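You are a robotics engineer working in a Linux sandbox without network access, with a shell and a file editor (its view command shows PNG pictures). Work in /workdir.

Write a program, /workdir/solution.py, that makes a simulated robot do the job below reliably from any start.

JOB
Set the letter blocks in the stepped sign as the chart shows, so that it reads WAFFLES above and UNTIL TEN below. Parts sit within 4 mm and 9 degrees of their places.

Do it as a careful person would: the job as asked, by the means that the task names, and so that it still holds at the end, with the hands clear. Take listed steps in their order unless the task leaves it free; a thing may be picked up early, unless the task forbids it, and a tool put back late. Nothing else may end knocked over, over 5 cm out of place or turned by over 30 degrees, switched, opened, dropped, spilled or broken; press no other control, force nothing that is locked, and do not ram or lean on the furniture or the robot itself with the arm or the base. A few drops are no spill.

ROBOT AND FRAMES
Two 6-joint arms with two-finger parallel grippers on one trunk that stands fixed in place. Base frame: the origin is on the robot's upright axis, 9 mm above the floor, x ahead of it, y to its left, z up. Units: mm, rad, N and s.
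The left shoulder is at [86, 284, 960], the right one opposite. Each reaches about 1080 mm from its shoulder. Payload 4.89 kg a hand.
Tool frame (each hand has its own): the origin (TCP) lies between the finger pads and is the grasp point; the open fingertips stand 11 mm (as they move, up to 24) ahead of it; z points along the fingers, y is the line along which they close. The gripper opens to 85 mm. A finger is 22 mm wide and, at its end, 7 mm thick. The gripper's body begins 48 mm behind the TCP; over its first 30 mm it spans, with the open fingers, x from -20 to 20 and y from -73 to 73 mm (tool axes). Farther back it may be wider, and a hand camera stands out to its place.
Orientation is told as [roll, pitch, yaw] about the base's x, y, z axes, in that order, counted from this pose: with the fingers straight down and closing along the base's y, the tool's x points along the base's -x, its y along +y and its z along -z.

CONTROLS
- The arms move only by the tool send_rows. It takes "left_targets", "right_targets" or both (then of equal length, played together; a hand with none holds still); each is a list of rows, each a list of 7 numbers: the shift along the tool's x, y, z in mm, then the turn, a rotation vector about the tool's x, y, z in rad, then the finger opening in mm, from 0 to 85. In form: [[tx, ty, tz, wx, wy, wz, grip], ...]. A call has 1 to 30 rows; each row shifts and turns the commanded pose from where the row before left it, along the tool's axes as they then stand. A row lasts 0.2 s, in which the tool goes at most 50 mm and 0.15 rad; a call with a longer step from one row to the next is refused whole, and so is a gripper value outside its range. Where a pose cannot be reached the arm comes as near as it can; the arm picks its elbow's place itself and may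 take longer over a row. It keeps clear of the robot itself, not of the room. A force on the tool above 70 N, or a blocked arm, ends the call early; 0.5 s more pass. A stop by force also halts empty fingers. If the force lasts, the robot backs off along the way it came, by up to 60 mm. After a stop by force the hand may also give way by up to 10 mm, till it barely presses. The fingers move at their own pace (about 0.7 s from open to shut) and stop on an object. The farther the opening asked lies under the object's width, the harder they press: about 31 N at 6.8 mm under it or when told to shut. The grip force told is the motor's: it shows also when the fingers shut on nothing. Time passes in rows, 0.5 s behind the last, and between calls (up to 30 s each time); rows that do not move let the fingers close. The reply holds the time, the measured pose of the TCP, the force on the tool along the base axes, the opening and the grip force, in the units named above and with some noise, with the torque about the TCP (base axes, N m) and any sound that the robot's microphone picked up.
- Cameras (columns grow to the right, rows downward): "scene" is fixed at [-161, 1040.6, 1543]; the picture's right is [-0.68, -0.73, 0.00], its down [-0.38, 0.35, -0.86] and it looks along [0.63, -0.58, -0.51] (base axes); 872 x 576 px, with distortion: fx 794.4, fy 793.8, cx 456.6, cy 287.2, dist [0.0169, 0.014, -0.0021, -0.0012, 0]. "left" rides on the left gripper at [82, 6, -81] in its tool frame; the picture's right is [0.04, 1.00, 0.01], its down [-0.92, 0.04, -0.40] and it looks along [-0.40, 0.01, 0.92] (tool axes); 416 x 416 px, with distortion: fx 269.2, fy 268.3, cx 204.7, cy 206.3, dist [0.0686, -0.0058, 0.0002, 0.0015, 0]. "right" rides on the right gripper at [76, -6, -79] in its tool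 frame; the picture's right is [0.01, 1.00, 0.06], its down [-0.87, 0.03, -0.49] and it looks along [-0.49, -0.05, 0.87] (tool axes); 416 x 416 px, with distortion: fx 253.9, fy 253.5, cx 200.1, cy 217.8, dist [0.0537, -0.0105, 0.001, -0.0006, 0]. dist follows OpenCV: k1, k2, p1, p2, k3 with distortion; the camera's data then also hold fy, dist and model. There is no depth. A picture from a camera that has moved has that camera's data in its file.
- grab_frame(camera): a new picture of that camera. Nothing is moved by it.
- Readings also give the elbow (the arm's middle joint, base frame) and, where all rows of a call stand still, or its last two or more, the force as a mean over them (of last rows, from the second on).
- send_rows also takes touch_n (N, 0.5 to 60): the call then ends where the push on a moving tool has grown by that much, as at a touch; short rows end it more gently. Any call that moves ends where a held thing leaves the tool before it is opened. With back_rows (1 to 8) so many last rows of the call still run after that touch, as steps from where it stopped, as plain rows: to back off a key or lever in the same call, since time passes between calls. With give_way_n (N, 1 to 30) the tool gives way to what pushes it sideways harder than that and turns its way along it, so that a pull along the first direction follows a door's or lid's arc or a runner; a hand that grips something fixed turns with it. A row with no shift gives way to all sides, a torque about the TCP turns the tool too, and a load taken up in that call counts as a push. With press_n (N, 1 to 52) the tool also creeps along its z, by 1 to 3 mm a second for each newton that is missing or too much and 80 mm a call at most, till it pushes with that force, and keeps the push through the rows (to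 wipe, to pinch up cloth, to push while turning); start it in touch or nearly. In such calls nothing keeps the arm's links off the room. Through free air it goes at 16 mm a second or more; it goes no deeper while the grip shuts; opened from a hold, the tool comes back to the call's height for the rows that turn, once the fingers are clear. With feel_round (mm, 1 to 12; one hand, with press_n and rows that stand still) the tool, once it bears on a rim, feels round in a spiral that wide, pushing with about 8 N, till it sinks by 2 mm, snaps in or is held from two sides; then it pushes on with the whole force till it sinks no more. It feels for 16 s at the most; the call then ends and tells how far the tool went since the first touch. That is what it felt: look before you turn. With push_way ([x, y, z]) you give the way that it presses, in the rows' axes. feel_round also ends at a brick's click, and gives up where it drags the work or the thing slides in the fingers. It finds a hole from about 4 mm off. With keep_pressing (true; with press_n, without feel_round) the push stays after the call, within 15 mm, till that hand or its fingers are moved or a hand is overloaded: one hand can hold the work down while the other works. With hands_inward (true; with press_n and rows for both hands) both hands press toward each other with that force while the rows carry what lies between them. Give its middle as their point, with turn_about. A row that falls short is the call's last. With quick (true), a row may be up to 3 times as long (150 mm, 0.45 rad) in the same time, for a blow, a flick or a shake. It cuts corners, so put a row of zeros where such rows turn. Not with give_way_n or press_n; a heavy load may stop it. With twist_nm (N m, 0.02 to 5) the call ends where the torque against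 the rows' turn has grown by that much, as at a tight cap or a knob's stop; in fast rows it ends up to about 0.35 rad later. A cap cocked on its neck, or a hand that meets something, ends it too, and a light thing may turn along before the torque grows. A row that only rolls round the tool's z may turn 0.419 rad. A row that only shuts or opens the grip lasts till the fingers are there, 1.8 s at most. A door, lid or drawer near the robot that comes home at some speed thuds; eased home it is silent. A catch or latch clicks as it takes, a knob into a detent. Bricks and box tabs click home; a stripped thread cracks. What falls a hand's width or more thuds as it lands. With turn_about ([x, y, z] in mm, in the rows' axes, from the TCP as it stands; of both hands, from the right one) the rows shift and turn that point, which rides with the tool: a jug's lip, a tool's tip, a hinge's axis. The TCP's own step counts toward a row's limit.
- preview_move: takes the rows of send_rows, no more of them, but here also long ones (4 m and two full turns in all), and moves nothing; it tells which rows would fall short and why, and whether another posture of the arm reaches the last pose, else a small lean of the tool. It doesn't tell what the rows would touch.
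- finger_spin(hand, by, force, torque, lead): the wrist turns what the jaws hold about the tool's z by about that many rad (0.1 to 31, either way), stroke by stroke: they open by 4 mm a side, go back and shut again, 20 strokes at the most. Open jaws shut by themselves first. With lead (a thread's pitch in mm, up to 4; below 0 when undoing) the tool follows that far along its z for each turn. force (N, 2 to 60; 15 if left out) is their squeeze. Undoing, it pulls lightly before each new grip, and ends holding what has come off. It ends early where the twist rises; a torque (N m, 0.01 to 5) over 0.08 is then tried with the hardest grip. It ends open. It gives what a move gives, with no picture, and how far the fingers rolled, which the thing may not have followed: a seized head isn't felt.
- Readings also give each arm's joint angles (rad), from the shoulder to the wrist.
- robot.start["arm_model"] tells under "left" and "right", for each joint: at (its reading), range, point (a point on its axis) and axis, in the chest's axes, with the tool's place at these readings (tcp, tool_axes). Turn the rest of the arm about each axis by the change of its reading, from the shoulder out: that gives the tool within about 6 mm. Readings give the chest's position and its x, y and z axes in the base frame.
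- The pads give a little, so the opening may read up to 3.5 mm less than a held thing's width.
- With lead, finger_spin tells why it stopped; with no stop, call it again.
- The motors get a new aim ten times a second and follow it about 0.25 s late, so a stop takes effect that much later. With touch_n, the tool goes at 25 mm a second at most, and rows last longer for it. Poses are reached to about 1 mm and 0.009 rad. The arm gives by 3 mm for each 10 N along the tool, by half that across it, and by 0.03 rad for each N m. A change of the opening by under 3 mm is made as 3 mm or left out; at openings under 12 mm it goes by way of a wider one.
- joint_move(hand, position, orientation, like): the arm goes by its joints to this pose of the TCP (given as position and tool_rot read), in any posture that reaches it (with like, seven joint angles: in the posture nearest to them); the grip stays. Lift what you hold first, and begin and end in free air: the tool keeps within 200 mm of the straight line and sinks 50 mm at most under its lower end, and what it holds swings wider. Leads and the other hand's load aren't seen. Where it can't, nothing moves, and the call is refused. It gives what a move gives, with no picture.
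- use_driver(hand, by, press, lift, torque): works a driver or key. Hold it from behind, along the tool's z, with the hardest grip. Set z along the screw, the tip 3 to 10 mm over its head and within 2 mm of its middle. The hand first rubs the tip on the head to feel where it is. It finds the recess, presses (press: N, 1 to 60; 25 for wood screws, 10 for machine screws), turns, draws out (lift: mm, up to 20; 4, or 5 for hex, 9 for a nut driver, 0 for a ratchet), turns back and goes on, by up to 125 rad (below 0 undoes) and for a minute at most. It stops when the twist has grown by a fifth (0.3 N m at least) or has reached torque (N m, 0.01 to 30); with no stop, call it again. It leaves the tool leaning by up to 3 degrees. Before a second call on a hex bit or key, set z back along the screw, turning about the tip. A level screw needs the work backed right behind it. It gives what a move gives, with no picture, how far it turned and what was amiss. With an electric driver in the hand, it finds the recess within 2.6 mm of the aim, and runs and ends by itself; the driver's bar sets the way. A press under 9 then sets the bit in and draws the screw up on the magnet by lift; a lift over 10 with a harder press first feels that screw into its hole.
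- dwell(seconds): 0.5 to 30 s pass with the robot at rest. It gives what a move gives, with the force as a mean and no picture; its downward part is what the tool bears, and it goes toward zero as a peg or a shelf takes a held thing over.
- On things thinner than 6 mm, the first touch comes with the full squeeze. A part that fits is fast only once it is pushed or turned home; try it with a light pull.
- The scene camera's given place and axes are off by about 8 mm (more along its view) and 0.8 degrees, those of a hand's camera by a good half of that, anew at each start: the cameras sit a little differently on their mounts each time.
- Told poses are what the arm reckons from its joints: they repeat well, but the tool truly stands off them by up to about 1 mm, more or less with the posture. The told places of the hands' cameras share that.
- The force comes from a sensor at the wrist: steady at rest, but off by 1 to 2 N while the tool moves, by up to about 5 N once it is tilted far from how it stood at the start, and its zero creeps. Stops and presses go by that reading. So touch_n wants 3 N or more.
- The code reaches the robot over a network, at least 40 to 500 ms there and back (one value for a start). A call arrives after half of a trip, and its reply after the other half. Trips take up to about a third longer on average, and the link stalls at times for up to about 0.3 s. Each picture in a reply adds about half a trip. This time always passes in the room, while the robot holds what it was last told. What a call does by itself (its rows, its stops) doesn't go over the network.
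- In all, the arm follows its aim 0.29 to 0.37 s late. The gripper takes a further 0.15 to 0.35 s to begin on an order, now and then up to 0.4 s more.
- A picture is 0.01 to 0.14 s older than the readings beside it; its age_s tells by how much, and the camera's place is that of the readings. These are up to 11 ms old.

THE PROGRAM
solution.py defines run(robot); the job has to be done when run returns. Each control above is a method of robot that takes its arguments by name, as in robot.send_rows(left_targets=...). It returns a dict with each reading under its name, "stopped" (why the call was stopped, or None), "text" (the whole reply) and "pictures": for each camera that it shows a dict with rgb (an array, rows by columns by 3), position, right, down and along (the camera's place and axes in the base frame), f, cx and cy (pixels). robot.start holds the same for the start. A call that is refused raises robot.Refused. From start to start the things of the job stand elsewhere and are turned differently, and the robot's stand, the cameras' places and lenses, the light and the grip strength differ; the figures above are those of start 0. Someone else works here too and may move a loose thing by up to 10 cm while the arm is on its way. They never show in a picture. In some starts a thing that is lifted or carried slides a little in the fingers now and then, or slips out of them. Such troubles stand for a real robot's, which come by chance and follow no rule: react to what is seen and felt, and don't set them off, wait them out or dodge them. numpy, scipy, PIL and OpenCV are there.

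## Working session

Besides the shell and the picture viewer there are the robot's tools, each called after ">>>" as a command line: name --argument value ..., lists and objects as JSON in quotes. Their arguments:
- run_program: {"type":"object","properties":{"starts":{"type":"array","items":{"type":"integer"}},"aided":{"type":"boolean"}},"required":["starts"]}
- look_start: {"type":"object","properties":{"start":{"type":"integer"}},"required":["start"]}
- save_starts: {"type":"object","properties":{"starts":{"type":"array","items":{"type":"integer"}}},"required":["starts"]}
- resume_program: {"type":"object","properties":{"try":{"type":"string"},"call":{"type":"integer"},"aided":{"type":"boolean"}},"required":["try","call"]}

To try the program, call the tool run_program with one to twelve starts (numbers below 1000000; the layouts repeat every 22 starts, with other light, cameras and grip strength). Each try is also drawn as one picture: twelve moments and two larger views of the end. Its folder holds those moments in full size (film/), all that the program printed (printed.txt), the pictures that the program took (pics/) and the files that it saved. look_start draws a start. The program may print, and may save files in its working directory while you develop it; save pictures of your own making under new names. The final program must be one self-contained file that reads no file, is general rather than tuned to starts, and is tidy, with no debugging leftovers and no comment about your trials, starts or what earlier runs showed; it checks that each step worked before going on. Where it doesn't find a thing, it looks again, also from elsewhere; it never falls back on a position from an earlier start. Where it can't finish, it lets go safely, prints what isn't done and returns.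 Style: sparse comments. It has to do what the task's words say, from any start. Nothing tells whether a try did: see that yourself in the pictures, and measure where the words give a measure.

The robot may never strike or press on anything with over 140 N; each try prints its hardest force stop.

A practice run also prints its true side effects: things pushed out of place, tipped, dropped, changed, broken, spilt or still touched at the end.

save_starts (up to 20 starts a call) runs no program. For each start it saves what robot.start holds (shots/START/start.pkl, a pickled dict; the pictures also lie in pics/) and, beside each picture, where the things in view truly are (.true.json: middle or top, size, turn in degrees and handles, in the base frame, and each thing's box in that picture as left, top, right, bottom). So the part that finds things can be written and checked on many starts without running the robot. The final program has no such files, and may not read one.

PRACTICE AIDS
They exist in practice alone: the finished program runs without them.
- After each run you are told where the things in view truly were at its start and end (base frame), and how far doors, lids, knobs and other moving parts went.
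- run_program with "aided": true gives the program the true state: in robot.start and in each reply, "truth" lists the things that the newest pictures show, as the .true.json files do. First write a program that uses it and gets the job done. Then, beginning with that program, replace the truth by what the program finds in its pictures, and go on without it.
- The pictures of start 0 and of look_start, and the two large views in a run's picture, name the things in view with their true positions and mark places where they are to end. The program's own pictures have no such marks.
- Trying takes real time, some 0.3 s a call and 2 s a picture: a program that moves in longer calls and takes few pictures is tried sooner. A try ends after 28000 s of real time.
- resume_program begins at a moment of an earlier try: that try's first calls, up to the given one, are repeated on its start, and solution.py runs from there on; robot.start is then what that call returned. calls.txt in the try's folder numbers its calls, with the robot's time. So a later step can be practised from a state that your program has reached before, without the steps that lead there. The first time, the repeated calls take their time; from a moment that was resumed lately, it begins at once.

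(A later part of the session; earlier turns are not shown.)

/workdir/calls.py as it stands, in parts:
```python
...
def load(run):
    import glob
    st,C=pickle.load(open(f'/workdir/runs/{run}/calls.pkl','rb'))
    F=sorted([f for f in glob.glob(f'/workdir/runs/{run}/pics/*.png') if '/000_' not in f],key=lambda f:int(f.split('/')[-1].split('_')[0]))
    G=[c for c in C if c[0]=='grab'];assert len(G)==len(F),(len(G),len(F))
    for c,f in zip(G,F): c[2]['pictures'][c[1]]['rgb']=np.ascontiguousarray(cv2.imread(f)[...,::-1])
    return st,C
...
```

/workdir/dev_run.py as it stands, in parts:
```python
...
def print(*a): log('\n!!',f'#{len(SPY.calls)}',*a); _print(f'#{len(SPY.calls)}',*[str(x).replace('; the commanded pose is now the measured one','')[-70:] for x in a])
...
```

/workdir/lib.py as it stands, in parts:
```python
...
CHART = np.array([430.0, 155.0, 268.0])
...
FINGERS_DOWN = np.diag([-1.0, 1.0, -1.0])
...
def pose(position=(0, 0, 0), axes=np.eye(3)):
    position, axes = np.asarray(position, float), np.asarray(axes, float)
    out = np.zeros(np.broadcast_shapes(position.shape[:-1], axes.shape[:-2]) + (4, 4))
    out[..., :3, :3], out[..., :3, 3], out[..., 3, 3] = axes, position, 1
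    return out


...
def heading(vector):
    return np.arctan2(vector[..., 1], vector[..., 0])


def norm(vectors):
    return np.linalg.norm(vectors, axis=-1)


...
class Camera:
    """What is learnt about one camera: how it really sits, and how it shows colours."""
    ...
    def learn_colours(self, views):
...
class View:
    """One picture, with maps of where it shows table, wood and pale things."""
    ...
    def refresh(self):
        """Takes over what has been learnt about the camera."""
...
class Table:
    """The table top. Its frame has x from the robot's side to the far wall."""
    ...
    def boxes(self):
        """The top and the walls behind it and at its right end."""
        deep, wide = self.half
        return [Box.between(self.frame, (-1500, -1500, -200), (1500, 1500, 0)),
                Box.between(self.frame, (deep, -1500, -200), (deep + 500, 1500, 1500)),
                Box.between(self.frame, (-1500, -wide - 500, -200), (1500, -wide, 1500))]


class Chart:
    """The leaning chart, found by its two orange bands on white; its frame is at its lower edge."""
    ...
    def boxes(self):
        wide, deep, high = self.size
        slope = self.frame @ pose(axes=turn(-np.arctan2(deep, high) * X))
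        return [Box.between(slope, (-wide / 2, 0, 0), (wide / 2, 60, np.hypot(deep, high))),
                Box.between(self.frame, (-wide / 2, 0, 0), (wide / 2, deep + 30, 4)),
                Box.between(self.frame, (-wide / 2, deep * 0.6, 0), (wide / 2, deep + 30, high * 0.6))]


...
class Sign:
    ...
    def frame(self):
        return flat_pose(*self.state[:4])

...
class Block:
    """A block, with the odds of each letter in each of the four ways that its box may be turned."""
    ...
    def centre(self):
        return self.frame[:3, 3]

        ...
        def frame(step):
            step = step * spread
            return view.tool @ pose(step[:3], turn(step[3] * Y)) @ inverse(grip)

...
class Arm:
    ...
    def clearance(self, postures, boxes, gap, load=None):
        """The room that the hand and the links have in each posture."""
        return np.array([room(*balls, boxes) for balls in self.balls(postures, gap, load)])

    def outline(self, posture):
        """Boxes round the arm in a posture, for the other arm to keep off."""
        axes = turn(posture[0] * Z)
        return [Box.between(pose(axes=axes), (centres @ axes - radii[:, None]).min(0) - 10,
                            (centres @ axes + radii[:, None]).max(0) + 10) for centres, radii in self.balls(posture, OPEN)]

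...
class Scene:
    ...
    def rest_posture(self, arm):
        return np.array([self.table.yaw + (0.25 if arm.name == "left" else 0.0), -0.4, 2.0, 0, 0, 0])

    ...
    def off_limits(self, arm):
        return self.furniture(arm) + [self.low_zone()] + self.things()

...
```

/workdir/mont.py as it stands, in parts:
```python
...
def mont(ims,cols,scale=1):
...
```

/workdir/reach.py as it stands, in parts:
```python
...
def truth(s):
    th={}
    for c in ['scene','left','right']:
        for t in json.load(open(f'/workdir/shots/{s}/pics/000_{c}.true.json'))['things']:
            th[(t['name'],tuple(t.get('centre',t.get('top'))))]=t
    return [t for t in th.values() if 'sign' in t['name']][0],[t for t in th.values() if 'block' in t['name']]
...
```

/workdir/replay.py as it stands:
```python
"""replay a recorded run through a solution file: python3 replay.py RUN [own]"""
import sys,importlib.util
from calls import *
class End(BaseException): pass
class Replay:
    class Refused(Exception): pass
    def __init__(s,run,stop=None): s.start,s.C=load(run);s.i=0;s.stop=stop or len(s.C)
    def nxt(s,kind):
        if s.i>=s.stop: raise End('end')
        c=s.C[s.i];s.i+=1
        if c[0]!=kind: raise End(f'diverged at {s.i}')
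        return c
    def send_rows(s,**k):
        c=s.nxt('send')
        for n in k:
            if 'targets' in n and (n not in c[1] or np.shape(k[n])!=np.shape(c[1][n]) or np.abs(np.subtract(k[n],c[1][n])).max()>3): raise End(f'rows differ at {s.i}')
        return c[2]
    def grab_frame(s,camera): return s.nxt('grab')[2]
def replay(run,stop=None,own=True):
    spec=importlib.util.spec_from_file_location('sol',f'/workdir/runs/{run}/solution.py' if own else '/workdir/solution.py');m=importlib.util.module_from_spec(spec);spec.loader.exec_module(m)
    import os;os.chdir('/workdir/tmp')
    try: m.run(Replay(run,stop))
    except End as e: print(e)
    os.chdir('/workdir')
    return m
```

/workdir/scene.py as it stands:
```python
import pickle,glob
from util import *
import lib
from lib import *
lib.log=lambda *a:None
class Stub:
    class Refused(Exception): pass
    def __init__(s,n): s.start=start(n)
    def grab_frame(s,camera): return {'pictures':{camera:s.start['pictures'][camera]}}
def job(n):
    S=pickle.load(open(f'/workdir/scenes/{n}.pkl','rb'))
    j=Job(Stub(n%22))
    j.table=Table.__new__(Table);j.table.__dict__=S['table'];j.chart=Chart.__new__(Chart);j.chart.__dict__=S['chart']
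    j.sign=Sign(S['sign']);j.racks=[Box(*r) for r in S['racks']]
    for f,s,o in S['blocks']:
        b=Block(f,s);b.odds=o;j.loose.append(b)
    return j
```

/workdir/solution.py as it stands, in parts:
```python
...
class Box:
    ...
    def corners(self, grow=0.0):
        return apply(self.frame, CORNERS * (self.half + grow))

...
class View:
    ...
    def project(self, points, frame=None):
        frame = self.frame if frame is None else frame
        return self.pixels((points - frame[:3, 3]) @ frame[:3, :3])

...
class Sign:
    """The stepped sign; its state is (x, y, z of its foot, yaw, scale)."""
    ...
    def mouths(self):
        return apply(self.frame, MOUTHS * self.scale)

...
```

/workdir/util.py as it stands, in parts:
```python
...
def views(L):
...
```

>>> run_program --starts '[110,111,112,113,114,115,116,117,118,119,124]' --aided true

```text
start 110: the program ran to its end; ended at 181 s after 70 calls; force stops 0; side effects: none; picture: runs/015_start110/film.png
truly, at the start (base frame, mm): stepped sign middle [874.0, 208.0, 760.0], turned 101.0 degrees; letter n block middle [862.0, 559.0, 754.0], turned 125.0 degrees; letter f block middle [840.0, 444.0, 754.0], turned -9.0 degrees; letter s block middle [722.0, 690.0, 754.0], turned -140.0 degrees; letter f block middle [716.0, 319.0, 754.0], turned -150.0 degrees; letter l block middle [958.0, 543.0, 754.0], turned -108.0 degrees; letter w block middle [509.0, 518.0, 754.0], turned -94.0 degrees; letter t block middle [550.0, 387.0, 754.0], turned 131.0 degrees; letter t block middle [622.0, 165.0, 754.0], turned -67.0 degrees; letter a block middle [642.0, 8.0, 754.0], turned 43.0 degrees; letter n block middle [714.0, 123.0, 754.0], turned -106.0 degrees; letter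 l block middle [967.0, -55.0, 754.0], turned -145.0 degrees; letter e block middle [714.0, -108.0, 754.0], turned -143.0 degrees; letter i block middle [769.0, 162.0, 754.0], turned 142.0 degrees; letter u block middle [669.0, -43.0, 754.0], turned 3.0 degrees; letter e block middle [679.0, 81.0, 754.0], turned -102.0 degrees
truly, at the end (base frame, mm): stepped sign middle [874.0, 208.0, 760.0], turned 101.0 degrees; letter f block middle [840.0, 444.0, 754.0], turned -9.0 degrees; letter f block middle [716.0, 319.0, 754.0], turned -150.0 degrees; letter l block middle [958.0, 543.0, 754.0], turned -108.0 degrees; letter w block middle [509.0, 518.0, 754.0], turned -94.0 degrees; letter t block middle [550.0, 387.0, 754.0], turned 131.0 degrees; letter t block middle [622.0, 165.0, 754.0], turned -67.0 degrees; letter a block middle [642.0, 8.0, 754.0], turned 43.0 degrees; letter n block middle [714.0, 123.0, 754.0], turned -106.0 degrees; letter l block middle [967.0, -55.0, 754.0], turned -145.0 degrees; letter e block middle [714.0, -108.0, 754.0], turned -143.0 degrees; letter i block middle [769.0, 162.0, 754.0], turned 142.0 degrees; letter u block middle [669.0, -43.0, 754.0], turned 3.0 degrees; letter e block middle [679.0, 81.0, 754.0], turned -102.0 degrees; letter p block middle [597.0, 544.0, 759.0], turned -67.0 degrees; letter rack middle [679.0, 515.0, 738.0], turned -67.0 degrees
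#20 While looking: there is no clear way for the right arm
#20 While looking: there is no clear way for the right arm
#70 AEEFFILLMNNPSTTUW 25

start 111: the program ran to its end; ended at 327 s after 111 calls; force stops 0; side effects: none; picture: runs/015_start111/film.png
truly, at the start (base frame, mm): stepped sign middle [811.0, 262.0, 780.0], turned -77.0 degrees; letter n block middle [874.0, 608.0, 773.0], turned 89.0 degrees; letter f block middle [732.0, 259.0, 773.0], turned 159.0 degrees; letter s block middle [702.0, 344.0, 773.0], turned -6.0 degrees; letter f block middle [852.0, 417.0, 773.0], turned 124.0 degrees; letter l block middle [674.0, 213.0, 773.0], turned 175.0 degrees; letter w block middle [530.0, 532.0, 773.0], turned 96.0 degrees; letter t block middle [652.0, 289.0, 773.0], turned -25.0 degrees; letter t block middle [756.0, 705.0, 773.0], turned 18.0 degrees; letter a block middle [650.0, 43.0, 773.0], turned 135.0 degrees; letter n block middle [675.0, 166.0, 773.0], turned 78.0 degrees; letter l block middle [631.0, 123.0, 773.0], turned -27.0 degrees; letter e block middle [732.0, 56.0, 773.0], turned -47.0 degrees; letter i block middle [990.0, -168.0, 773.0], turned 82.0 degrees; letter u block middle [749.0, 155.0, 773.0], turned -100.0 degrees; letter e block middle [965.0, 57.0, 773.0], turned -73.0 degrees
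truly, at the end (base frame, mm): stepped sign middle [811.0, 262.0, 780.0], turned -77.0 degrees; letter n block middle [874.0, 608.0, 773.0], turned 89.0 degrees; letter f block middle [732.0, 259.0, 773.0], turned 159.0 degrees; letter s block middle [702.0, 344.0, 773.0], turned -6.0 degrees; letter f block middle [852.0, 417.0, 773.0], turned 124.0 degrees; letter l block middle [674.0, 213.0, 773.0], turned 175.0 degrees; letter t block middle [652.0, 289.0, 773.0], turned -25.0 degrees; letter t block middle [756.0, 705.0, 773.0], turned 18.0 degrees; letter a block middle [650.0, 43.0, 773.0], turned 135.0 degrees; letter n block middle [675.0, 166.0, 773.0], turned 78.0 degrees; letter l block middle [631.0, 123.0, 773.0], turned -27.0 degrees; letter e block middle [732.0, 56.0, 773.0], turned -47.0 degrees; letter i block middle [990.0, -168.0, 773.0], turned 82.0 degrees; letter u block middle [749.0, 155.0, 773.0], turned -100.0 degrees; letter e block middle [965.0, 57.0, 773.0], turned -73.0 degrees; letter h block middle [778.0, -44.0, 779.0], turned -102.0 degrees
#20 While looking: there is no clear way for the right arm
#20 While looking: there is no clear way for the right arm
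#111 ?AEEFFHLLMNNPSTTUW 41

start 112: the program ran to its end; ended at 217 s after 80 calls; force stops 0; side effects: none; picture: runs/015_start112/film.png
truly, at the start (base frame, mm): stepped sign middle [889.0, 14.0, 763.0], turned 87.0 degrees; letter n block middle [808.0, 183.0, 756.0], turned 132.0 degrees; letter f block middle [969.0, 304.0, 756.0], turned 4.0 degrees; letter s block middle [644.0, 418.0, 756.0], turned 136.0 degrees; letter f block middle [711.0, 150.0, 756.0], turned 163.0 degrees; letter l block middle [654.0, 321.0, 756.0], turned -102.0 degrees; letter w block middle [946.0, 354.0, 756.0], turned 21.0 degrees; letter t block middle [895.0, 457.0, 756.0], turned -11.0 degrees; letter t block middle [926.0, 218.0, 756.0], turned 22.0 degrees; letter a block middle [711.0, -138.0, 756.0], turned -164.0 degrees; letter n block middle [774.0, 17.0, 756.0], turned -19.0 degrees; letter l block middle [1016.0, -198.0, 756.0], turned 169.0 degrees; letter e block middle [672.0, -313.0, 756.0], turned 89.0 degrees; letter i block middle [1045.0, -151.0, 756.0], turned -62.0 degrees; letter u block middle [939.0, -346.0, 756.0], turned 114.0 degrees; letter e block middle [828.0, -435.0, 756.0], turned 63.0 degrees
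truly, at the end (base frame, mm): stepped sign middle [889.0, 14.0, 763.0], turned 87.0 degrees; letter n block middle [808.0, 183.0, 756.0], turned 132.0 degrees; letter f block middle [969.0, 304.0, 756.0], turned 4.0 degrees; letter s block middle [644.0, 418.0, 756.0], turned 136.0 degrees; letter f block middle [711.0, 150.0, 756.0], turned 163.0 degrees; letter l block middle [654.0, 321.0, 756.0], turned -102.0 degrees; letter w block middle [946.0, 354.0, 756.0], turned 21.0 degrees; letter t block middle [895.0, 457.0, 756.0], turned -11.0 degrees; letter t block middle [926.0, 218.0, 756.0], turned 22.0 degrees; letter a block middle [711.0, -138.0, 756.0], turned -164.0 degrees; letter n block middle [774.0, 17.0, 756.0], turned -19.0 degrees; letter l block middle [1016.0, -198.0, 756.0], turned 169.0 degrees; letter e block middle [672.0, -313.0, 756.0], turned 89.0 degrees; letter i block middle [1045.0, -151.0, 756.0], turned -62.0 degrees; letter u block middle [939.0, -346.0, 756.0], turned 114.0 degrees; letter e block middle [828.0, -435.0, 756.0], turned 63.0 degrees
#80 AEEFFHILLMNNPSTTUW 26

start 113: the program ran to its end; ended at 298 s after 111 calls; force stops 0; side effects: none; picture: runs/015_start113/film.png
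truly, at the start (base frame, mm): stepped sign middle [861.0, 282.0, 761.0], turned -69.0 degrees; letter n block middle [711.0, 208.0, 754.0], turned 29.0 degrees; letter f block middle [1016.0, 526.0, 754.0], turned -7.0 degrees; letter s block middle [886.0, 634.0, 754.0], turned -129.0 degrees; letter f block middle [911.0, 422.0, 754.0], turned 102.0 degrees; letter l block middle [625.0, 406.0, 754.0], turned -102.0 degrees; letter w block middle [674.0, 669.0, 754.0], turned -50.0 degrees; letter t block middle [675.0, 275.0, 754.0], turned 101.0 degrees; letter t block middle [727.0, 353.0, 754.0], turned -82.0 degrees; letter a block middle [727.0, -150.0, 754.0], turned 88.0 degrees; letter n block middle [920.0, -167.0, 754.0], turned 39.0 degrees; letter l block middle [1006.0, 50.0, 754.0], turned -86.0 degrees; letter e block middle [768.0, 235.0, 754.0], turned -106.0 degrees; letter i block middle [1072.0, -90.0, 754.0], turned -138.0 degrees; letter u block middle [759.0, -63.0, 754.0], turned -103.0 degrees; letter e block middle [862.0, 74.0, 754.0], turned 89.0 degrees
truly, at the end (base frame, mm): stepped sign middle [861.0, 282.0, 761.0], turned -69.0 degrees; letter n block middle [711.0, 208.0, 754.0], turned 29.0 degrees; letter f block middle [1016.0, 526.0, 754.0], turned -7.0 degrees; letter s block middle [886.0, 634.0, 754.0], turned -129.0 degrees; letter f block middle [911.0, 422.0, 754.0], turned 102.0 degrees; letter l block middle [625.0, 406.0, 754.0], turned -102.0 degrees; letter w block middle [674.0, 669.0, 754.0], turned -50.0 degrees; letter t block middle [727.0, 353.0, 754.0], turned -82.0 degrees; letter a block middle [727.0, -150.0, 754.0], turned 88.0 degrees; letter n block middle [920.0, -167.0, 754.0], turned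 39.0 degrees; letter l block middle [1006.0, 50.0, 754.0], turned -86.0 degrees; letter e block middle [768.0, 235.0, 754.0], turned -106.0 degrees; letter i block middle [1072.0, -90.0, 754.0], turned -138.0 degrees; letter u block middle [759.0, -63.0, 754.0], turned -103.0 degrees; letter e block middle [862.0, 74.0, 754.0], turned 89.0 degrees; sign chart middle [1105.0, 270.0, 868.0], turned -71.0 degrees
#20 While looking: there is no clear way for the right arm
#20 While looking: there is no clear way for the right arm
#111 ?AEEFILLNPSTTUW 47

start 114: the program ran to its end; ended at 16 s after 11 calls; force stops 0; side effects: none; picture: runs/015_start114/film.png
truly, at the start (base frame, mm): stepped sign middle [700.0, 494.0, 767.0], turned -54.0 degrees; letter n block middle [354.0, 675.0, 760.0], turned -7.0 degrees; letter f block middle [598.0, 361.0, 760.0], turned 113.0 degrees; letter s block middle [678.0, 804.0, 760.0], turned -165.0 degrees; letter f block middle [450.0, 881.0, 760.0], turned -83.0 degrees; letter l block middle [676.0, 686.0, 760.0], turned -16.0 degrees; letter w block middle [736.0, 613.0, 760.0], turned 70.0 degrees; letter t block middle [537.0, 426.0, 760.0], turned -160.0 degrees; letter t block middle [677.0, 366.0, 760.0], turned 103.0 degrees; letter a block middle [751.0, 90.0, 760.0], turned -51.0 degrees; letter n block middle [1004.0, 373.0, 760.0], turned 134.0 degrees; letter l block middle [707.0, 319.0, 760.0], turned -44.0 degrees; letter e block middle [891.0, 365.0, 760.0], turned -73.0 degrees; letter i block middle [770.0, 19.0, 760.0], turned -40.0 degrees; letter u block middle [1054.0, 182.0, 760.0], turned -121.0 degrees; letter e block middle [949.0, 124.0, 760.0], turned 2.0 degrees
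truly, at the end (base frame, mm): stepped sign middle [700.0, 494.0, 767.0], turned -54.0 degrees; letter n block middle [354.0, 675.0, 760.0], turned -7.0 degrees; letter f block middle [598.0, 361.0, 760.0], turned 113.0 degrees; letter s block middle [678.0, 804.0, 760.0], turned -165.0 degrees; letter f block middle [450.0, 881.0, 760.0], turned -83.0 degrees; letter l block middle [676.0, 686.0, 760.0], turned -16.0 degrees; letter w block middle [736.0, 613.0, 760.0], turned 70.0 degrees; letter t block middle [537.0, 426.0, 760.0], turned -160.0 degrees; letter t block middle [677.0, 366.0, 760.0], turned 103.0 degrees; letter a block middle [751.0, 90.0, 760.0], turned -51.0 degrees; letter n block middle [1004.0, 373.0, 760.0], turned 134.0 degrees; letter l block middle [707.0, 319.0, 760.0], turned -44.0 degrees; letter e block middle [891.0, 365.0, 760.0], turned -73.0 degrees; letter i block middle [770.0, 19.0, 760.0], turned -40.0 degrees; letter u block middle [1054.0, 182.0, 760.0], turned -121.0 degrees; letter e block middle [949.0, 124.0, 760.0], turned 2.0 degrees
#10 While looking: there is no clear way for the right arm
#10 While looking: there is no clear way for the right arm
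#11 While looking: there is no clear way for the right arm
#11 While looking: there is no clear way for the right arm
#11 While looking: there is no clear way for the right arm
#11 While looking: there is no clear way for the right arm
Traceback (most recent call last):
  File "solution.py", line 1881, in run
    job=Job(SPY); job.work(); job.withdraw()
                  ~~~~~~~~^^
  File "solution.py", line 1826, in work
    self.find_furniture()
    ~~~~~~~~~~~~~~~~~~~^^
  File "solution.py", line 1404, in find_furniture
    raise Trouble("the sign was not found")
<run_path>.Trouble: the sign was not found

start 115: the program ran to its end; ended at 336 s after 126 calls; force stops 0; side effects: none; picture: runs/015_start115/film.png
truly, at the start (base frame, mm): stepped sign middle [840.0, -100.0, 767.0], turned -106.0 degrees; letter n block middle [782.0, 27.0, 761.0], turned 150.0 degrees; letter f block middle [660.0, -3.0, 761.0], turned -168.0 degrees; letter s block middle [981.0, -158.0, 761.0], turned 99.0 degrees; letter f block middle [920.0, -190.0, 761.0], turned -103.0 degrees; letter l block middle [727.0, -25.0, 761.0], turned 130.0 degrees; letter w block middle [1081.0, 218.0, 761.0], turned 110.0 degrees; letter t block middle [757.0, -85.0, 761.0], turned -142.0 degrees; letter t block middle [788.0, 348.0, 761.0], turned -89.0 degrees; letter a block middle [695.0, -79.0, 761.0], turned -100.0 degrees; letter n block middle [909.0, -266.0, 761.0], turned 133.0 degrees; letter l block middle [655.0, -176.0, 761.0], turned 53.0 degrees; letter e block middle [607.0, -293.0, 761.0], turned 58.0 degrees; letter i block middle [601.0, -541.0, 761.0], turned -168.0 degrees; letter u block middle [730.0, -158.0, 761.0], turned 4.0 degrees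; letter e block middle [726.0, -532.0, 761.0], turned -120.0 degrees
truly, at the end (base frame, mm): stepped sign middle [840.0, -100.0, 767.0], turned -106.0 degrees; letter n block middle [782.0, 27.0, 761.0], turned 150.0 degrees; letter f block middle [660.0, -3.0, 761.0], turned -168.0 degrees; letter s block middle [981.0, -158.0, 761.0], turned 99.0 degrees; letter f block middle [920.0, -190.0, 761.0], turned -103.0 degrees; letter l block middle [727.0, -25.0, 761.0], turned 130.0 degrees; letter w block middle [1081.0, 218.0, 761.0], turned 110.0 degrees; letter t block middle [757.0, -85.0, 761.0], turned -142.0 degrees; letter t block middle [788.0, 348.0, 761.0], turned -89.0 degrees; letter a block middle [695.0, -79.0, 761.0], turned -100.0 degrees; letter n block middle [909.0, -266.0, 761.0], turned 133.0 degrees; letter l block middle [655.0, -176.0, 761.0], turned 53.0 degrees; letter e block middle [607.0, -293.0, 761.0], turned 58.0 degrees; letter i block middle [601.0, -541.0, 761.0], turned -168.0 degrees; letter u block middle [730.0, -158.0, 761.0], turned 4.0 degrees; letter e block middle [726.0, -532.0, 761.0], turned -120.0 degrees
#126 ?AEEFFHILLMNNPSTTU 50

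start 116: the program ran to its end; ended at 229 s after 89 calls; force stops 0; side effects: none; picture: runs/015_start116/film.png
truly, at the start (base frame, mm): stepped sign middle [864.0, 82.0, 772.0], turned -104.0 degrees; letter n block middle [1047.0, 298.0, 765.0], turned -145.0 degrees; letter f block middle [725.0, 36.0, 765.0], turned 124.0 degrees; letter s block middle [744.0, 256.0, 765.0], turned -59.0 degrees; letter f block middle [675.0, 110.0, 765.0], turned -30.0 degrees; letter l block middle [701.0, 190.0, 765.0], turned -36.0 degrees; letter w block middle [957.0, 466.0, 765.0], turned -76.0 degrees; letter t block middle [679.0, 340.0, 765.0], turned -132.0 degrees; letter t block middle [777.0, 158.0, 765.0], turned -74.0 degrees; letter a block middle [709.0, -391.0, 765.0], turned -87.0 degrees; letter n block middle [794.0, -334.0, 765.0], turned 19.0 degrees; letter l block middle [1005.0, -162.0, 765.0], turned 152.0 degrees; letter e block middle [670.0, -30.0, 765.0], turned 102.0 degrees; letter i block middle [934.0, -176.0, 765.0], turned -121.0 degrees; letter u block middle [973.0, 42.0, 765.0], turned -8.0 degrees; letter e block middle [644.0, -121.0, 765.0], turned -79.0 degrees
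truly, at the end (base frame, mm): stepped sign middle [864.0, 82.0, 772.0], turned -104.0 degrees; letter n block middle [1047.0, 298.0, 765.0], turned -145.0 degrees; letter f block middle [725.0, 36.0, 765.0], turned 124.0 degrees; letter s block middle [744.0, 256.0, 765.0], turned -59.0 degrees; letter f block middle [675.0, 110.0, 765.0], turned -30.0 degrees; letter l block middle [701.0, 190.0, 765.0], turned -36.0 degrees; letter w block middle [957.0, 466.0, 765.0], turned -76.0 degrees; letter t block middle [679.0, 340.0, 765.0], turned -132.0 degrees; letter t block middle [777.0, 158.0, 765.0], turned -74.0 degrees; letter l block middle [1005.0, -162.0, 765.0], turned 152.0 degrees; letter e block middle [670.0, -30.0, 765.0], turned 102.0 degrees; letter i block middle [934.0, -176.0, 765.0], turned -121.0 degrees; letter u block middle [973.0, 42.0, 765.0], turned -8.0 degrees; letter e block middle [644.0, -121.0, 765.0], turned -79.0 degrees; sign chart middle [1157.0, -2.0, 879.0], turned -87.0 degrees; letter rack middle [805.0, -209.0, 748.0], turned -91.0 degrees
#89 ?AEEFFHILLMNPSTTUW 25

start 117: the program ran to its end; ended at 344 s after 119 calls; force stops 0; side effects: none; picture: runs/015_start117/film.png
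truly, at the start (base frame, mm): stepped sign middle [802.0, 261.0, 771.0], turned -176.0 degrees; letter n block middle [796.0, 598.0, 764.0], turned -46.0 degrees; letter f block middle [641.0, 479.0, 764.0], turned -171.0 degrees; letter s block middle [637.0, 333.0, 764.0], turned -144.0 degrees; letter f block middle [702.0, 67.0, 764.0], turned 130.0 degrees; letter l block middle [865.0, 581.0, 764.0], turned -79.0 degrees; letter w block middle [964.0, 354.0, 764.0], turned 148.0 degrees; letter t block middle [879.0, 127.0, 764.0], turned 33.0 degrees; letter t block middle [1057.0, 438.0, 764.0], turned 27.0 degrees; letter a block middle [702.0, 146.0, 764.0], turned -130.0 degrees; letter n block middle [1054.0, -150.0, 764.0], turned 118.0 degrees; letter l block middle [804.0, 33.0, 764.0], turned 49.0 degrees; letter e block middle [776.0, 72.0, 764.0], turned -13.0 degrees; letter i block middle [816.0, -38.0, 764.0], turned -70.0 degrees; letter u block middle [957.0, 130.0, 764.0], turned -126.0 degrees; letter e block middle [750.0, 36.0, 764.0], turned -11.0 degrees
truly, at the end (base frame, mm): stepped sign middle [802.0, 261.0, 771.0], turned -176.0 degrees; letter n block middle [796.0, 598.0, 764.0], turned -46.0 degrees; letter f block middle [641.0, 479.0, 764.0], turned -171.0 degrees; letter s block middle [637.0, 333.0, 764.0], turned -144.0 degrees; letter f block middle [702.0, 67.0, 764.0], turned 130.0 degrees; letter l block middle [865.0, 581.0, 764.0], turned -79.0 degrees; letter w block middle [964.0, 354.0, 764.0], turned 148.0 degrees; letter t block middle [879.0, 127.0, 764.0], turned 33.0 degrees; letter t block middle [1057.0, 438.0, 764.0], turned 27.0 degrees; letter a block middle [702.0, 146.0, 764.0], turned -130.0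 degrees; letter n block middle [1054.0, -150.0, 764.0], turned 118.0 degrees; letter l block middle [804.0, 33.0, 764.0], turned 49.0 degrees; letter e block middle [776.0, 72.0, 764.0], turned -13.0 degrees; letter i block middle [816.0, -38.0, 764.0], turned -70.0 degrees; letter u block middle [957.0, 130.0, 764.0], turned -126.0 degrees; letter e block middle [750.0, 36.0, 764.0], turned -11.0 degrees
#119 ?AEEFFHILLMNPSTTUW 56

start 118: the program ran to its end; ended at 20 s after 11 calls; force stops 0; side effects: none; picture: runs/015_start118/film.png
truly, at the start (base frame, mm): stepped sign middle [693.0, 419.0, 763.0], turned -34.0 degrees; letter n block middle [537.0, 535.0, 756.0], turned -127.0 degrees; letter f block middle [668.0, 626.0, 756.0], turned -135.0 degrees; letter s block middle [471.0, 825.0, 756.0], turned -177.0 degrees; letter f block middle [352.0, 612.0, 756.0], turned -88.0 degrees; letter l block middle [437.0, 472.0, 756.0], turned -86.0 degrees; letter w block middle [646.0, 656.0, 756.0], turned -134.0 degrees; letter t block middle [677.0, 703.0, 756.0], turned 38.0 degrees; letter t block middle [414.0, 580.0, 756.0], turned 75.0 degrees; letter a block middle [973.0, 166.0, 756.0], turned 76.0 degrees; letter n block middle [726.0, 64.0, 756.0], turned -68.0 degrees; letter l block middle [509.0, 382.0, 756.0], turned 101.0 degrees; letter e block middle [886.0, -26.0, 756.0], turned 105.0 degrees; letter i block middle [657.0, 204.0, 756.0], turned -19.0 degrees; letter u block middle [677.0, 152.0, 756.0], turned 137.0 degrees; letter e block middle [687.0, 53.0, 756.0], turned 40.0 degrees
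truly, at the end (base frame, mm): stepped sign middle [693.0, 419.0, 763.0], turned -34.0 degrees; letter n block middle [537.0, 535.0, 756.0], turned -127.0 degrees; letter f block middle [668.0, 626.0, 756.0], turned -135.0 degrees; letter s block middle [471.0, 825.0, 756.0], turned -177.0 degrees; letter f block middle [352.0, 612.0, 756.0], turned -88.0 degrees; letter l block middle [437.0, 472.0, 756.0], turned -86.0 degrees; letter w block middle [646.0, 656.0, 756.0], turned -134.0 degrees; letter t block middle [677.0, 703.0, 756.0], turned 38.0 degrees; letter t block middle [414.0, 580.0, 756.0], turned 75.0 degrees; letter a block middle [973.0, 166.0, 756.0], turned 76.0 degrees; letter n block middle [726.0, 64.0, 756.0], turned -68.0 degrees; letter l block middle [509.0, 382.0, 756.0], turned 101.0 degrees; letter e block middle [886.0, -26.0, 756.0], turned 105.0 degrees; letter i block middle [657.0, 204.0, 756.0], turned -19.0 degrees; letter u block middle [677.0, 152.0, 756.0], turned 137.0 degrees; letter e block middle [687.0, 53.0, 756.0], turned 40.0 degrees
#10 While looking: there is no clear way for the right arm
#10 While looking: there is no clear way for the right arm
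#11 While looking: there is no clear way for the right arm
#11 While looking: there is no clear way for the right arm
#11 While looking: there is no clear way for the right arm
#11 While looking: there is no clear way for the right arm
Traceback (most recent call last):
  File "solution.py", line 1881, in run
    job=Job(SPY); job.work(); job.withdraw()
                  ~~~~~~~~^^
  File "solution.py", line 1826, in work
    self.find_furniture()
    ~~~~~~~~~~~~~~~~~~~^^
  File "solution.py", line 1404, in find_furniture
    raise Trouble("the sign was not found")
<run_path>.Trouble: the sign was not found

start 119: the program ran to its end; ended at 153 s after 62 calls; force stops 0; side effects: none; picture: runs/015_start119/film.png
truly, at the start (base frame, mm): stepped sign middle [688.0, 429.0, 777.0], turned -55.0 degrees; letter n block middle [367.0, 641.0, 771.0], turned -138.0 degrees; letter f block middle [681.0, 664.0, 771.0], turned 85.0 degrees; letter s block middle [391.0, 562.0, 771.0], turned -4.0 degrees; letter f block middle [648.0, 348.0, 771.0], turned -175.0 degrees; letter l block middle [415.0, 802.0, 771.0], turned 149.0 degrees; letter w block middle [608.0, 765.0, 771.0], turned -126.0 degrees; letter t block middle [779.0, 469.0, 771.0], turned 78.0 degrees; letter t block middle [514.0, 459.0, 771.0], turned -94.0 degrees; letter a block middle [595.0, 264.0, 771.0], turned 58.0 degrees; letter n block middle [747.0, 37.0, 771.0], turned -117.0 degrees; letter l block middle [598.0, 393.0, 771.0], turned -144.0 degrees; letter e block middle [911.0, 233.0, 771.0], turned 179.0 degrees; letter i block middle [737.0, 571.0, 771.0], turned 86.0 degrees; letter u block middle [953.0, 400.0, 771.0], turned 87.0 degrees; letter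 e block middle [838.0, -22.0, 771.0], turned 168.0 degrees
truly, at the end (base frame, mm): stepped sign middle [688.0, 429.0, 777.0], turned -55.0 degrees; letter n block middle [367.0, 641.0, 771.0], turned -138.0 degrees; letter f block middle [681.0, 664.0, 771.0], turned 85.0 degrees; letter s block middle [391.0, 562.0, 771.0], turned -4.0 degrees; letter f block middle [648.0, 348.0, 771.0], turned -175.0 degrees; letter l block middle [415.0, 802.0, 771.0], turned 149.0 degrees; letter w block middle [608.0, 765.0, 771.0], turned -126.0 degrees; letter t block middle [779.0, 469.0, 771.0], turned 78.0 degrees; letter t block middle [514.0, 459.0, 771.0], turned -94.0 degrees; letter a block middle [595.0, 264.0, 771.0], turned 58.0 degrees; letter n block middle [747.0, 37.0, 771.0], turned -117.0 degrees; letter l block middle [598.0, 393.0, 771.0], turned -144.0 degrees; letter e block middle [911.0, 233.0, 771.0], turned 179.0 degrees; letter i block middle [737.0, 571.0, 771.0], turned 86.0 degrees; letter u block middle [953.0, 400.0, 771.0], turned 87.0 degrees; letter e block middle [838.0, -22.0, 771.0], turned 168.0 degrees
#20 While looking: there is no clear way for the right arm
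#20 While looking: there is no clear way for the right arm
#62 AEEFFHILLMNNPSTTUW 26

start 124: the program ran to its end; ended at 371 s after 126 calls; force stops 0; side effects: none; picture: runs/015_start124/film.png
truly, at the start (base frame, mm): stepped sign middle [911.0, 76.0, 768.0], turned -97.0 degrees; letter n block middle [904.0, 301.0, 761.0], turned 64.0 degrees; letter f block middle [932.0, 512.0, 761.0], turned 12.0 degrees; letter s block middle [642.0, 531.0, 761.0], turned 1.0 degrees; letter f block middle [916.0, 349.0, 761.0], turned 1.0 degrees; letter l block middle [741.0, 246.0, 761.0], turned 45.0 degrees; letter w block middle [682.0, 152.0, 761.0], turned 23.0 degrees; letter t block middle [758.0, 506.0, 752.0], turned 43.0 degrees; letter t block middle [759.0, 189.0, 761.0], turned 65.0 degrees; letter a block middle [647.0, -257.0, 761.0], turned 120.0 degrees; letter n block middle [639.0, -174.0, 761.0], turned -115.0 degrees; letter l block middle [770.0, 126.0, 761.0], turned 118.0 degrees; letter e block middle [799.0, -13.0, 761.0], turned 136.0 degrees; letter i block middle [644.0, 60.0, 761.0], turned -117.0 degrees; letter u block middle [1033.0, -166.0, 761.0], turned 15.0 degrees; letter e block middle [921.0, -140.0, 761.0], turned 174.0 degrees
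truly, at the end (base frame, mm): stepped sign middle [911.0, 76.0, 768.0], turned -97.0 degrees; letter n block middle [904.0, 301.0, 761.0], turned 64.0 degrees; letter f block middle [932.0, 512.0, 761.0], turned 12.0 degrees; letter s block middle [642.0, 531.0, 761.0], turned 1.0 degrees; letter f block middle [916.0, 349.0, 761.0], turned 1.0 degrees; letter l block middle [741.0, 246.0, 761.0], turned 45.0 degrees; letter w block middle [682.0, 152.0, 761.0], turned 23.0 degrees; letter t block middle [758.0, 506.0, 752.0], turned 43.0 degrees; letter t block middle [759.0, 189.0, 761.0], turned 65.0 degrees; letter a block middle [647.0, -257.0, 761.0], turned 120.0 degrees; letter n block middle [639.0, -174.0, 761.0], turned -115.0 degrees; letter l block middle [770.0, 126.0, 761.0], turned 118.0 degrees; letter i block middle [644.0, 60.0, 761.0], turned -117.0 degrees; letter u block middle [1033.0, -166.0, 761.0], turned 15.0 degrees; letter e block middle [921.0, -140.0, 761.0], turned 174.0 degrees; letter p block middle [638.0, 428.0, 767.0], turned -75.0 degrees
Traceback (most recent call last):
  File "solution.py", line 1881, in run
    job=Job(SPY); job.work(); job.withdraw()
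                  ~~~~~~~~^^
  File "solution.py", line 1826, in work
    self.find_furniture()
    ~~~~~~~~~~~~~~~~~~~^^
  File "solution.py", line 1404, in find_furniture
    raise Trouble("the sign was not found")
<run_path>.Trouble: the sign was not found
```

```bash
cd /workdir && cat > t_surv.py <<'E'
from scene import *
import sys,os
def alltruth(run,upto=None):
    st,C=pickle.load(open(f'runs/{run}/calls.pkl','rb'));th={}
    for r in [st]+[c[2] for c in C[:upto]]:
        for t in r.get('truth') or []:
            if 'centre' in t: th[(t['name'],tuple(np.round(np.array(t['centre'])/3)))]=t
    return list(th.values())
if __name__=='__main__':
  for d in sorted(glob.glob(f'runs/{sys.argv[1]}_*')):
    run=d[5:]
    if not os.path.exists(d+'/scene.pkl'): print(run,'no scene');continue
    S=pickle.load(open(d+'/scene.pkl','rb'));T=alltruth(run,70);n=int(run.split('start')[1])
    pickle.dump(S,open(f'scenes/{n}.pkl','wb'))
    sg=[t for t in T if t['name']=='stepped sign'][0];out=[];worst=0;B=[]
    for f,s,o in S['blocks']: b=Block(f,s);b.odds=o;B.append(b)
    left=list(B)
    for t in T:
        if 'block' not in t['name']: continue
        b=min(B,key=lambda b:norm(b.centre-t['centre']));e=norm(b.centre-t['centre'])
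        if e>10: out.append(f"MISS {t['name'][7]}{t['centre']}");continue
        if b in left: left.remove(b)
        worst=max(worst,e)
        if b.letter!=t['name'][7].upper(): out.append(f"{b.letter}={t['name'][7]}{t['centre']}y{t['yaw']} lead{b.lead:.1f}")
    ch=[t for t in T if 'chart' in t['name']]
    print(n,'sign',(S['sign'][:2]-sg['centre'][:2]).round(1),'tab',(S['table']['half']*2).round(),round(np.degrees(S['table']['yaw'])),'racks',len(S['racks']),f'err {worst:.1f}',*out,[(b.letter,b.centre.round().tolist()) for b in left])
E
python3 t_surv.py 015; for n in 124 113 115; do cut -c1-420 runs/015_start$n/log.txt | head -3; done
cat > t_x.py <<'E'
from replay import *
for run,n in(('015_start114',10),('015_start110',20)):
    m=replay(run,n);j=m.job;a=j.arms[1];P=np.array([a.posture,j.rest_posture(a)]);print(P)
    for i,b in enumerate(j.off_limits(a)+j.arms[0].outline(j.arms[0].posture)):
        c=a.clearance(P,[b],85)
        if c.min()<20: print(i,c.ravel())
E
python3 t_x.py | grep -v While
```

```text
110 sign [ 0.1 -0.5] tab [ 705. 1201.] 15 racks 2 err 3.9 [('P', [597.0, 544.0, 760.0]), ('M', [847.0, -143.0, 760.0])]
111 sign [-0.   0.3] tab [ 707. 1196.] 14 racks 2 err 1.6 None=i[990.0, -168.0, 773.0]y82.0 lead0.0 [('M', [833.0, -119.0, 779.0]), ('P', [594.0, 565.0, 779.0]), ('H', [778.0, -43.0, 779.0])]
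112 sign [-0.4  0.5] tab [ 698. 1195.] -2 racks 2 err 1.0 [('P', [730.0, 413.0, 762.0]), ('H', [725.0, -307.0, 762.0]), ('M', [816.0, -311.0, 762.0])]
113 sign [-0.8 -0.8] tab [ 715. 1197.] 14 racks 2 err 6.8 MISS f[1016.0, 526.0, 754.0] None=n[920.0, -167.0, 754.0]y39.0 lead0.0 [('P', [647.0, 546.0, 760.0])]
015_start114 no scene
115 sign [0.5 0.7] tab [ 764. 1224.] -9 racks 2 err 1.8 None=w[1081.0, 218.0, 761.0]y110.0 lead7.7 [('P', [773.0, 246.0, 766.0]), ('M', [744.0, -465.0, 766.0]), ('H', [690.0, -396.0, 766.0])]
116 sign [ 0. -0.] tab [ 704. 1194.] -1 racks 2 err 1.2 None=n[794.0, -334.0, 765.0]y19.0 lead4.5 [('H', [737.0, -207.0, 771.0]), ('M', [804.0, -271.0, 771.0]), ('P', [808.0, 490.0, 771.0])]
117 sign [-0.4 -0.3] tab [ 701. 1204.] 2 racks 2 err 2.0 None=n[1054.0, -150.0, 764.0]y118.0 lead6.2 [('P', [745.0, 527.0, 769.0]), ('H', [732.0, -175.0, 769.0]), ('M', [802.0, -233.0, 770.0])]
015_start118 no scene
119 sign [ 0.2 -0.9] tab [ 705. 1205.] 32 racks 2 err 2.4 [('H', [791.0, 94.0, 777.0]), ('P', [417.0, 710.0, 777.0]), ('M', [879.0, 96.0, 777.0])]
015_start124 no scene
cal [0, 0] [[ 782.15  196.74  752.      1.59    0.96]
 [ 581.47 -173.97  746.      6.17    0.97]] cal [0, 0] [[ 720.   -248.18  720.5     0.98    0.94]
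 [ 768.5    72.5   740.75    4.57    0.93]] cal [0, 0] [[842.59  47.37 763.25   4.33   0.98]

!! #20 While looking: there is no clear way for the right arm 
!! #20 While looking: there is no clear way for the right arm cal [4, 0] [[860.16 281.16 731.37   5.09   0.94]
cal [4, 4] [[840.23 -99.89 738.17   4.44   0.94]
 [840.8  -98.8  737.3    4.44   0.93]] suspects [[818.0, -233.0, 809.0], [824.0, -208.0, 812.0], [793.0, -181.0, 787.0], [808.0, -57.0, 766.0], [770.0, -193.0, 765.0], [785.0, -156.0, 784.0], [819.0, -19.0, 767.0], [775.0, 195.0, 759.0], [731.0, -460.0, 772.0], [817.0, -248.0, 808.0], [807.0, -160.0, 793.0]] {'W': 1} askew [ 824. -208.  812.] [-0.16 -0.04  0.44 -0.17 -0.21  0.14  0.47  0.46] [0.58 0.58 0.57] askew [ 
!! #126 ?AEEFFHILLMNNPSTTU 50 
end
[[ 0.53  0.43  1.27 -0.34  0.04  0.11]
 [ 0.6  -0.4   2.    0.    0.    0.  ]]
6 [ 40.     9.26   4.51 -26.03]
end
[[ 0.25 -0.4   2.    0.   -0.   -0.01]
 [ 0.25 -0.4   2.    0.    0.    0.  ]]
```

```bash
cd /workdir && cat > t_track.py <<'E'
from replay import *
import importlib.util,os
run=sys.argv[1]
spec=importlib.util.spec_from_file_location('sol',f'/workdir/runs/{run}/solution.py');m=importlib.util.module_from_spec(spec);spec.loader.exec_module(m)
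f=m.Sign.find.__func__
ims=[]
def find(cls,views,*a,**k):
    s=f(cls,views,*a,**k);print('find',len(views),s and s.state, views[0].camera.table,views[0].camera.white)
    for v in views:
        im=np.ascontiguousarray(v.rgb[...,::-1])
        if s:
          for p in v.project(s.mouths()): cv2.circle(im,tuple(np.int32(p)),2,(0,255,0),-1)
        for p in v.project(a[1][0].corners()): cv2.circle(im,tuple(np.int32(p)),3,(255,0,0),-1)
        ims.append(im);ims.append(np.uint8(np.dstack([v.wood,v.green,v.bright_wood])*255))
    return s
m.Sign.find=classmethod(find)
os.chdir('tmp')
try: m.run(Replay(run,int(sys.argv[2])))
except End: pass
cv2.imwrite('m.png',mont(ims,6,.7))
E
python3 t_track.py 015_start124 16
```

```text
find 6 [792.15  83.89 731.     1.39   0.94] [-0.07 -0.41  0.16] [ 0.07 -0.06 -0.03]
find 1 None [-0.07 -0.41  0.16] [ 0.07 -0.06 -0.03]
find 2 [936.94 278.17 747.5    4.07   0.94] [-0.07 -0.41  0.16] [ 0.07 -0.06 -0.03]
```

View /workdir/tmp/m.png

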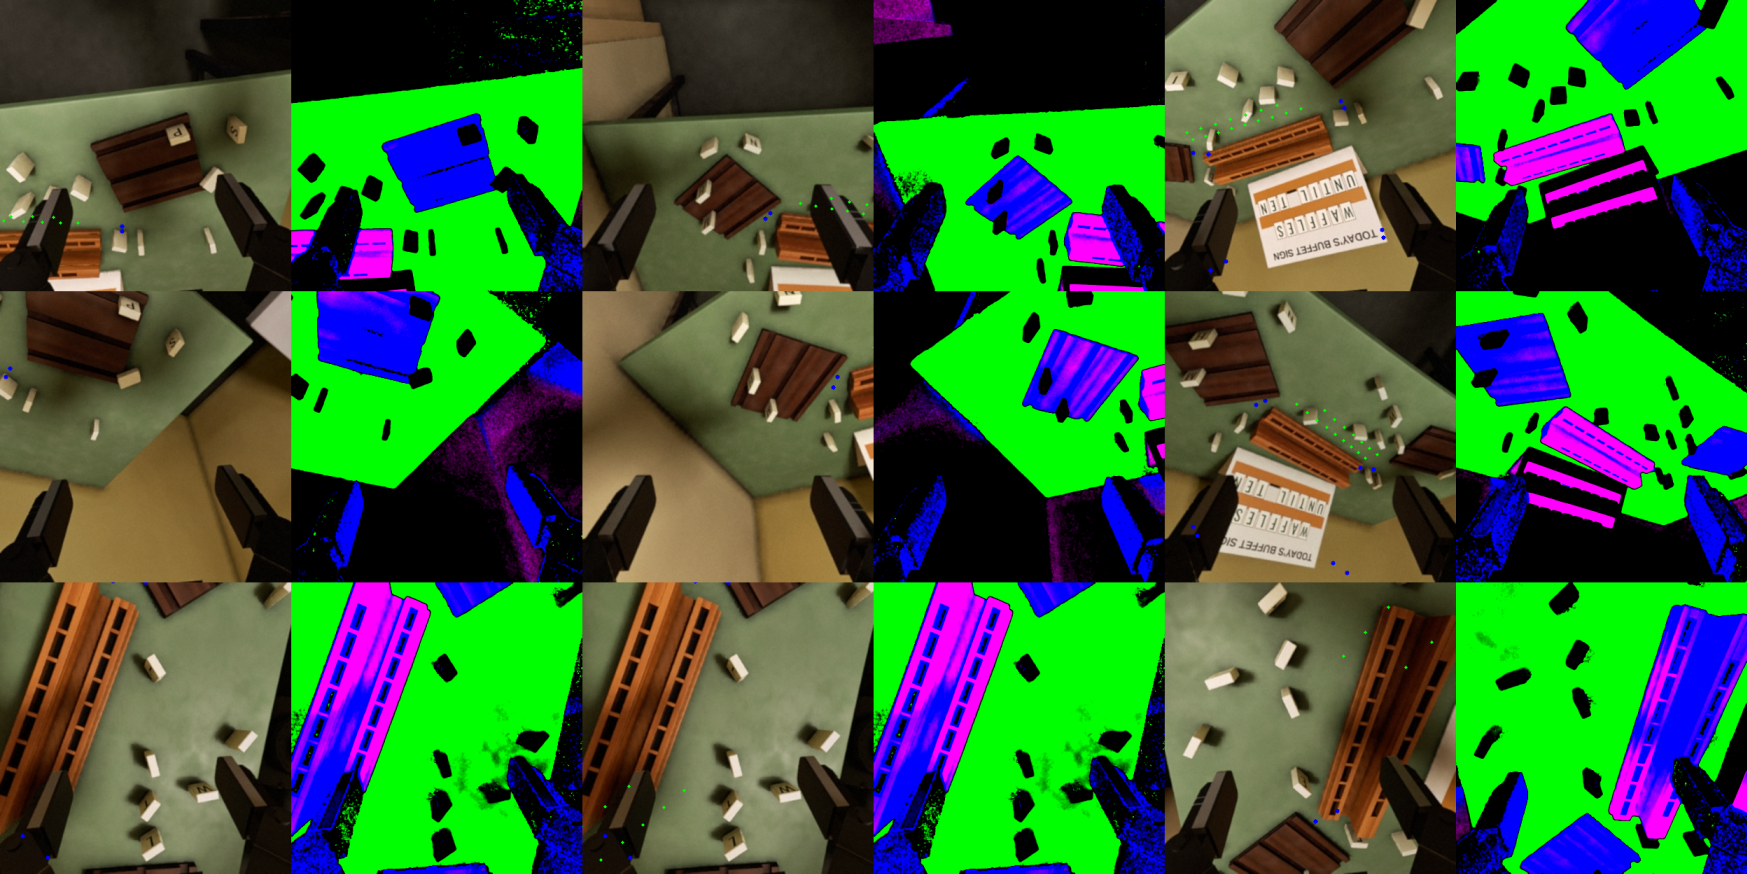

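```bash
cd /workdir && cat > pans.py <<'E'
from t_surv import *
from calls import load
def T(r,n): return pose(r[n+'_position'],Rotation.from_euler('xyz',r[n+'_tool_rot']).as_matrix()@FINGERS_DOWN)
def pans(run,count=6):
    st,C=load(run);cams={'left':Camera(),'right':Camera()}
    V=[View(r['pictures'][a],cams[a],T(r,a),r[a+'_finger_gap']) for k,a,r in [c for c in C if c[0]=='grab'][:count]]
    for c in cams.values(): c.learn_colours([v for v in V[:6] if v.camera is c])
    for v in V: v.refresh()
    return V
RUNS=sorted(d.split('/')[1] for p in ('013','015','016') for d in glob.glob(f'runs/{p}*/calls.pkl'))
def num(run): return int(run.split('start')[1])
def charts():
    out={}
    for r in RUNS:
        for t in alltruth(r):
            if 'chart' in t['name']: out[num(r)%22]=t
    import json
    for f in glob.glob('shots/*/pics/*.true.json'):
        for t in json.load(open(f))['things']:
            if 'chart' in t['name']: out[int(f.split('/')[1])%22]=t
    return out
E
cat > t_chart.py <<'E'
from pans import *
import time
CH=charts();ims=[]
for r in RUNS:
    V=pans(r);tb=Table(V,740.);t0=time.time();c=Chart(V,tb);t=CH.get(num(r)%22);t0=time.time()-t0
    s=Sign.find(V,tb,c.boxes());g=truth(num(r)%22)[0]
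    print(num(r),f'q{c.quality:.1f} s{c.size[0]/CHART[0]:.2f}',t and (((t['centre']-c.frame[:3,3])@c.frame[:3,:3]).round(),round(t['yaw']-np.degrees(heading(c.frame[:3,0]))),t['size']),'sign',s and ((s.state[:2]-g['centre'][:2]).round(),round((np.degrees(s.state[3])-g['yaw']+180)%360-180)),g['size'][0],f'{t0:.1f}s')
E
python3 t_chart.py
```

```text
Traceback (most recent call last):
  File "/workdir/t_chart.py", line 5, in <module>
    V=pans(r);tb=Table(V,740.);t0=time.time();c=Chart(V,tb);t=CH.get(num(r)%22);t0=time.time()-t0
  File "/workdir/pans.py", line 6, in pans
    V=[View(r['pictures'][a],cams[a],T(r,a),r[a+'_finger_gap']) for k,a,r in [c for c in C if c[0]=='grab'][:count]]
                                     ~^^^^^
  File "/workdir/pans.py", line 3, in T
    def T(r,n): return pose(r[n+'_position'],Rotation.from_euler('xyz',r[n+'_tool_rot']).as_matrix()@FINGERS_DOWN)
                            ~^^^^^^^^^^^^^^^
KeyError: 'left_position'
```

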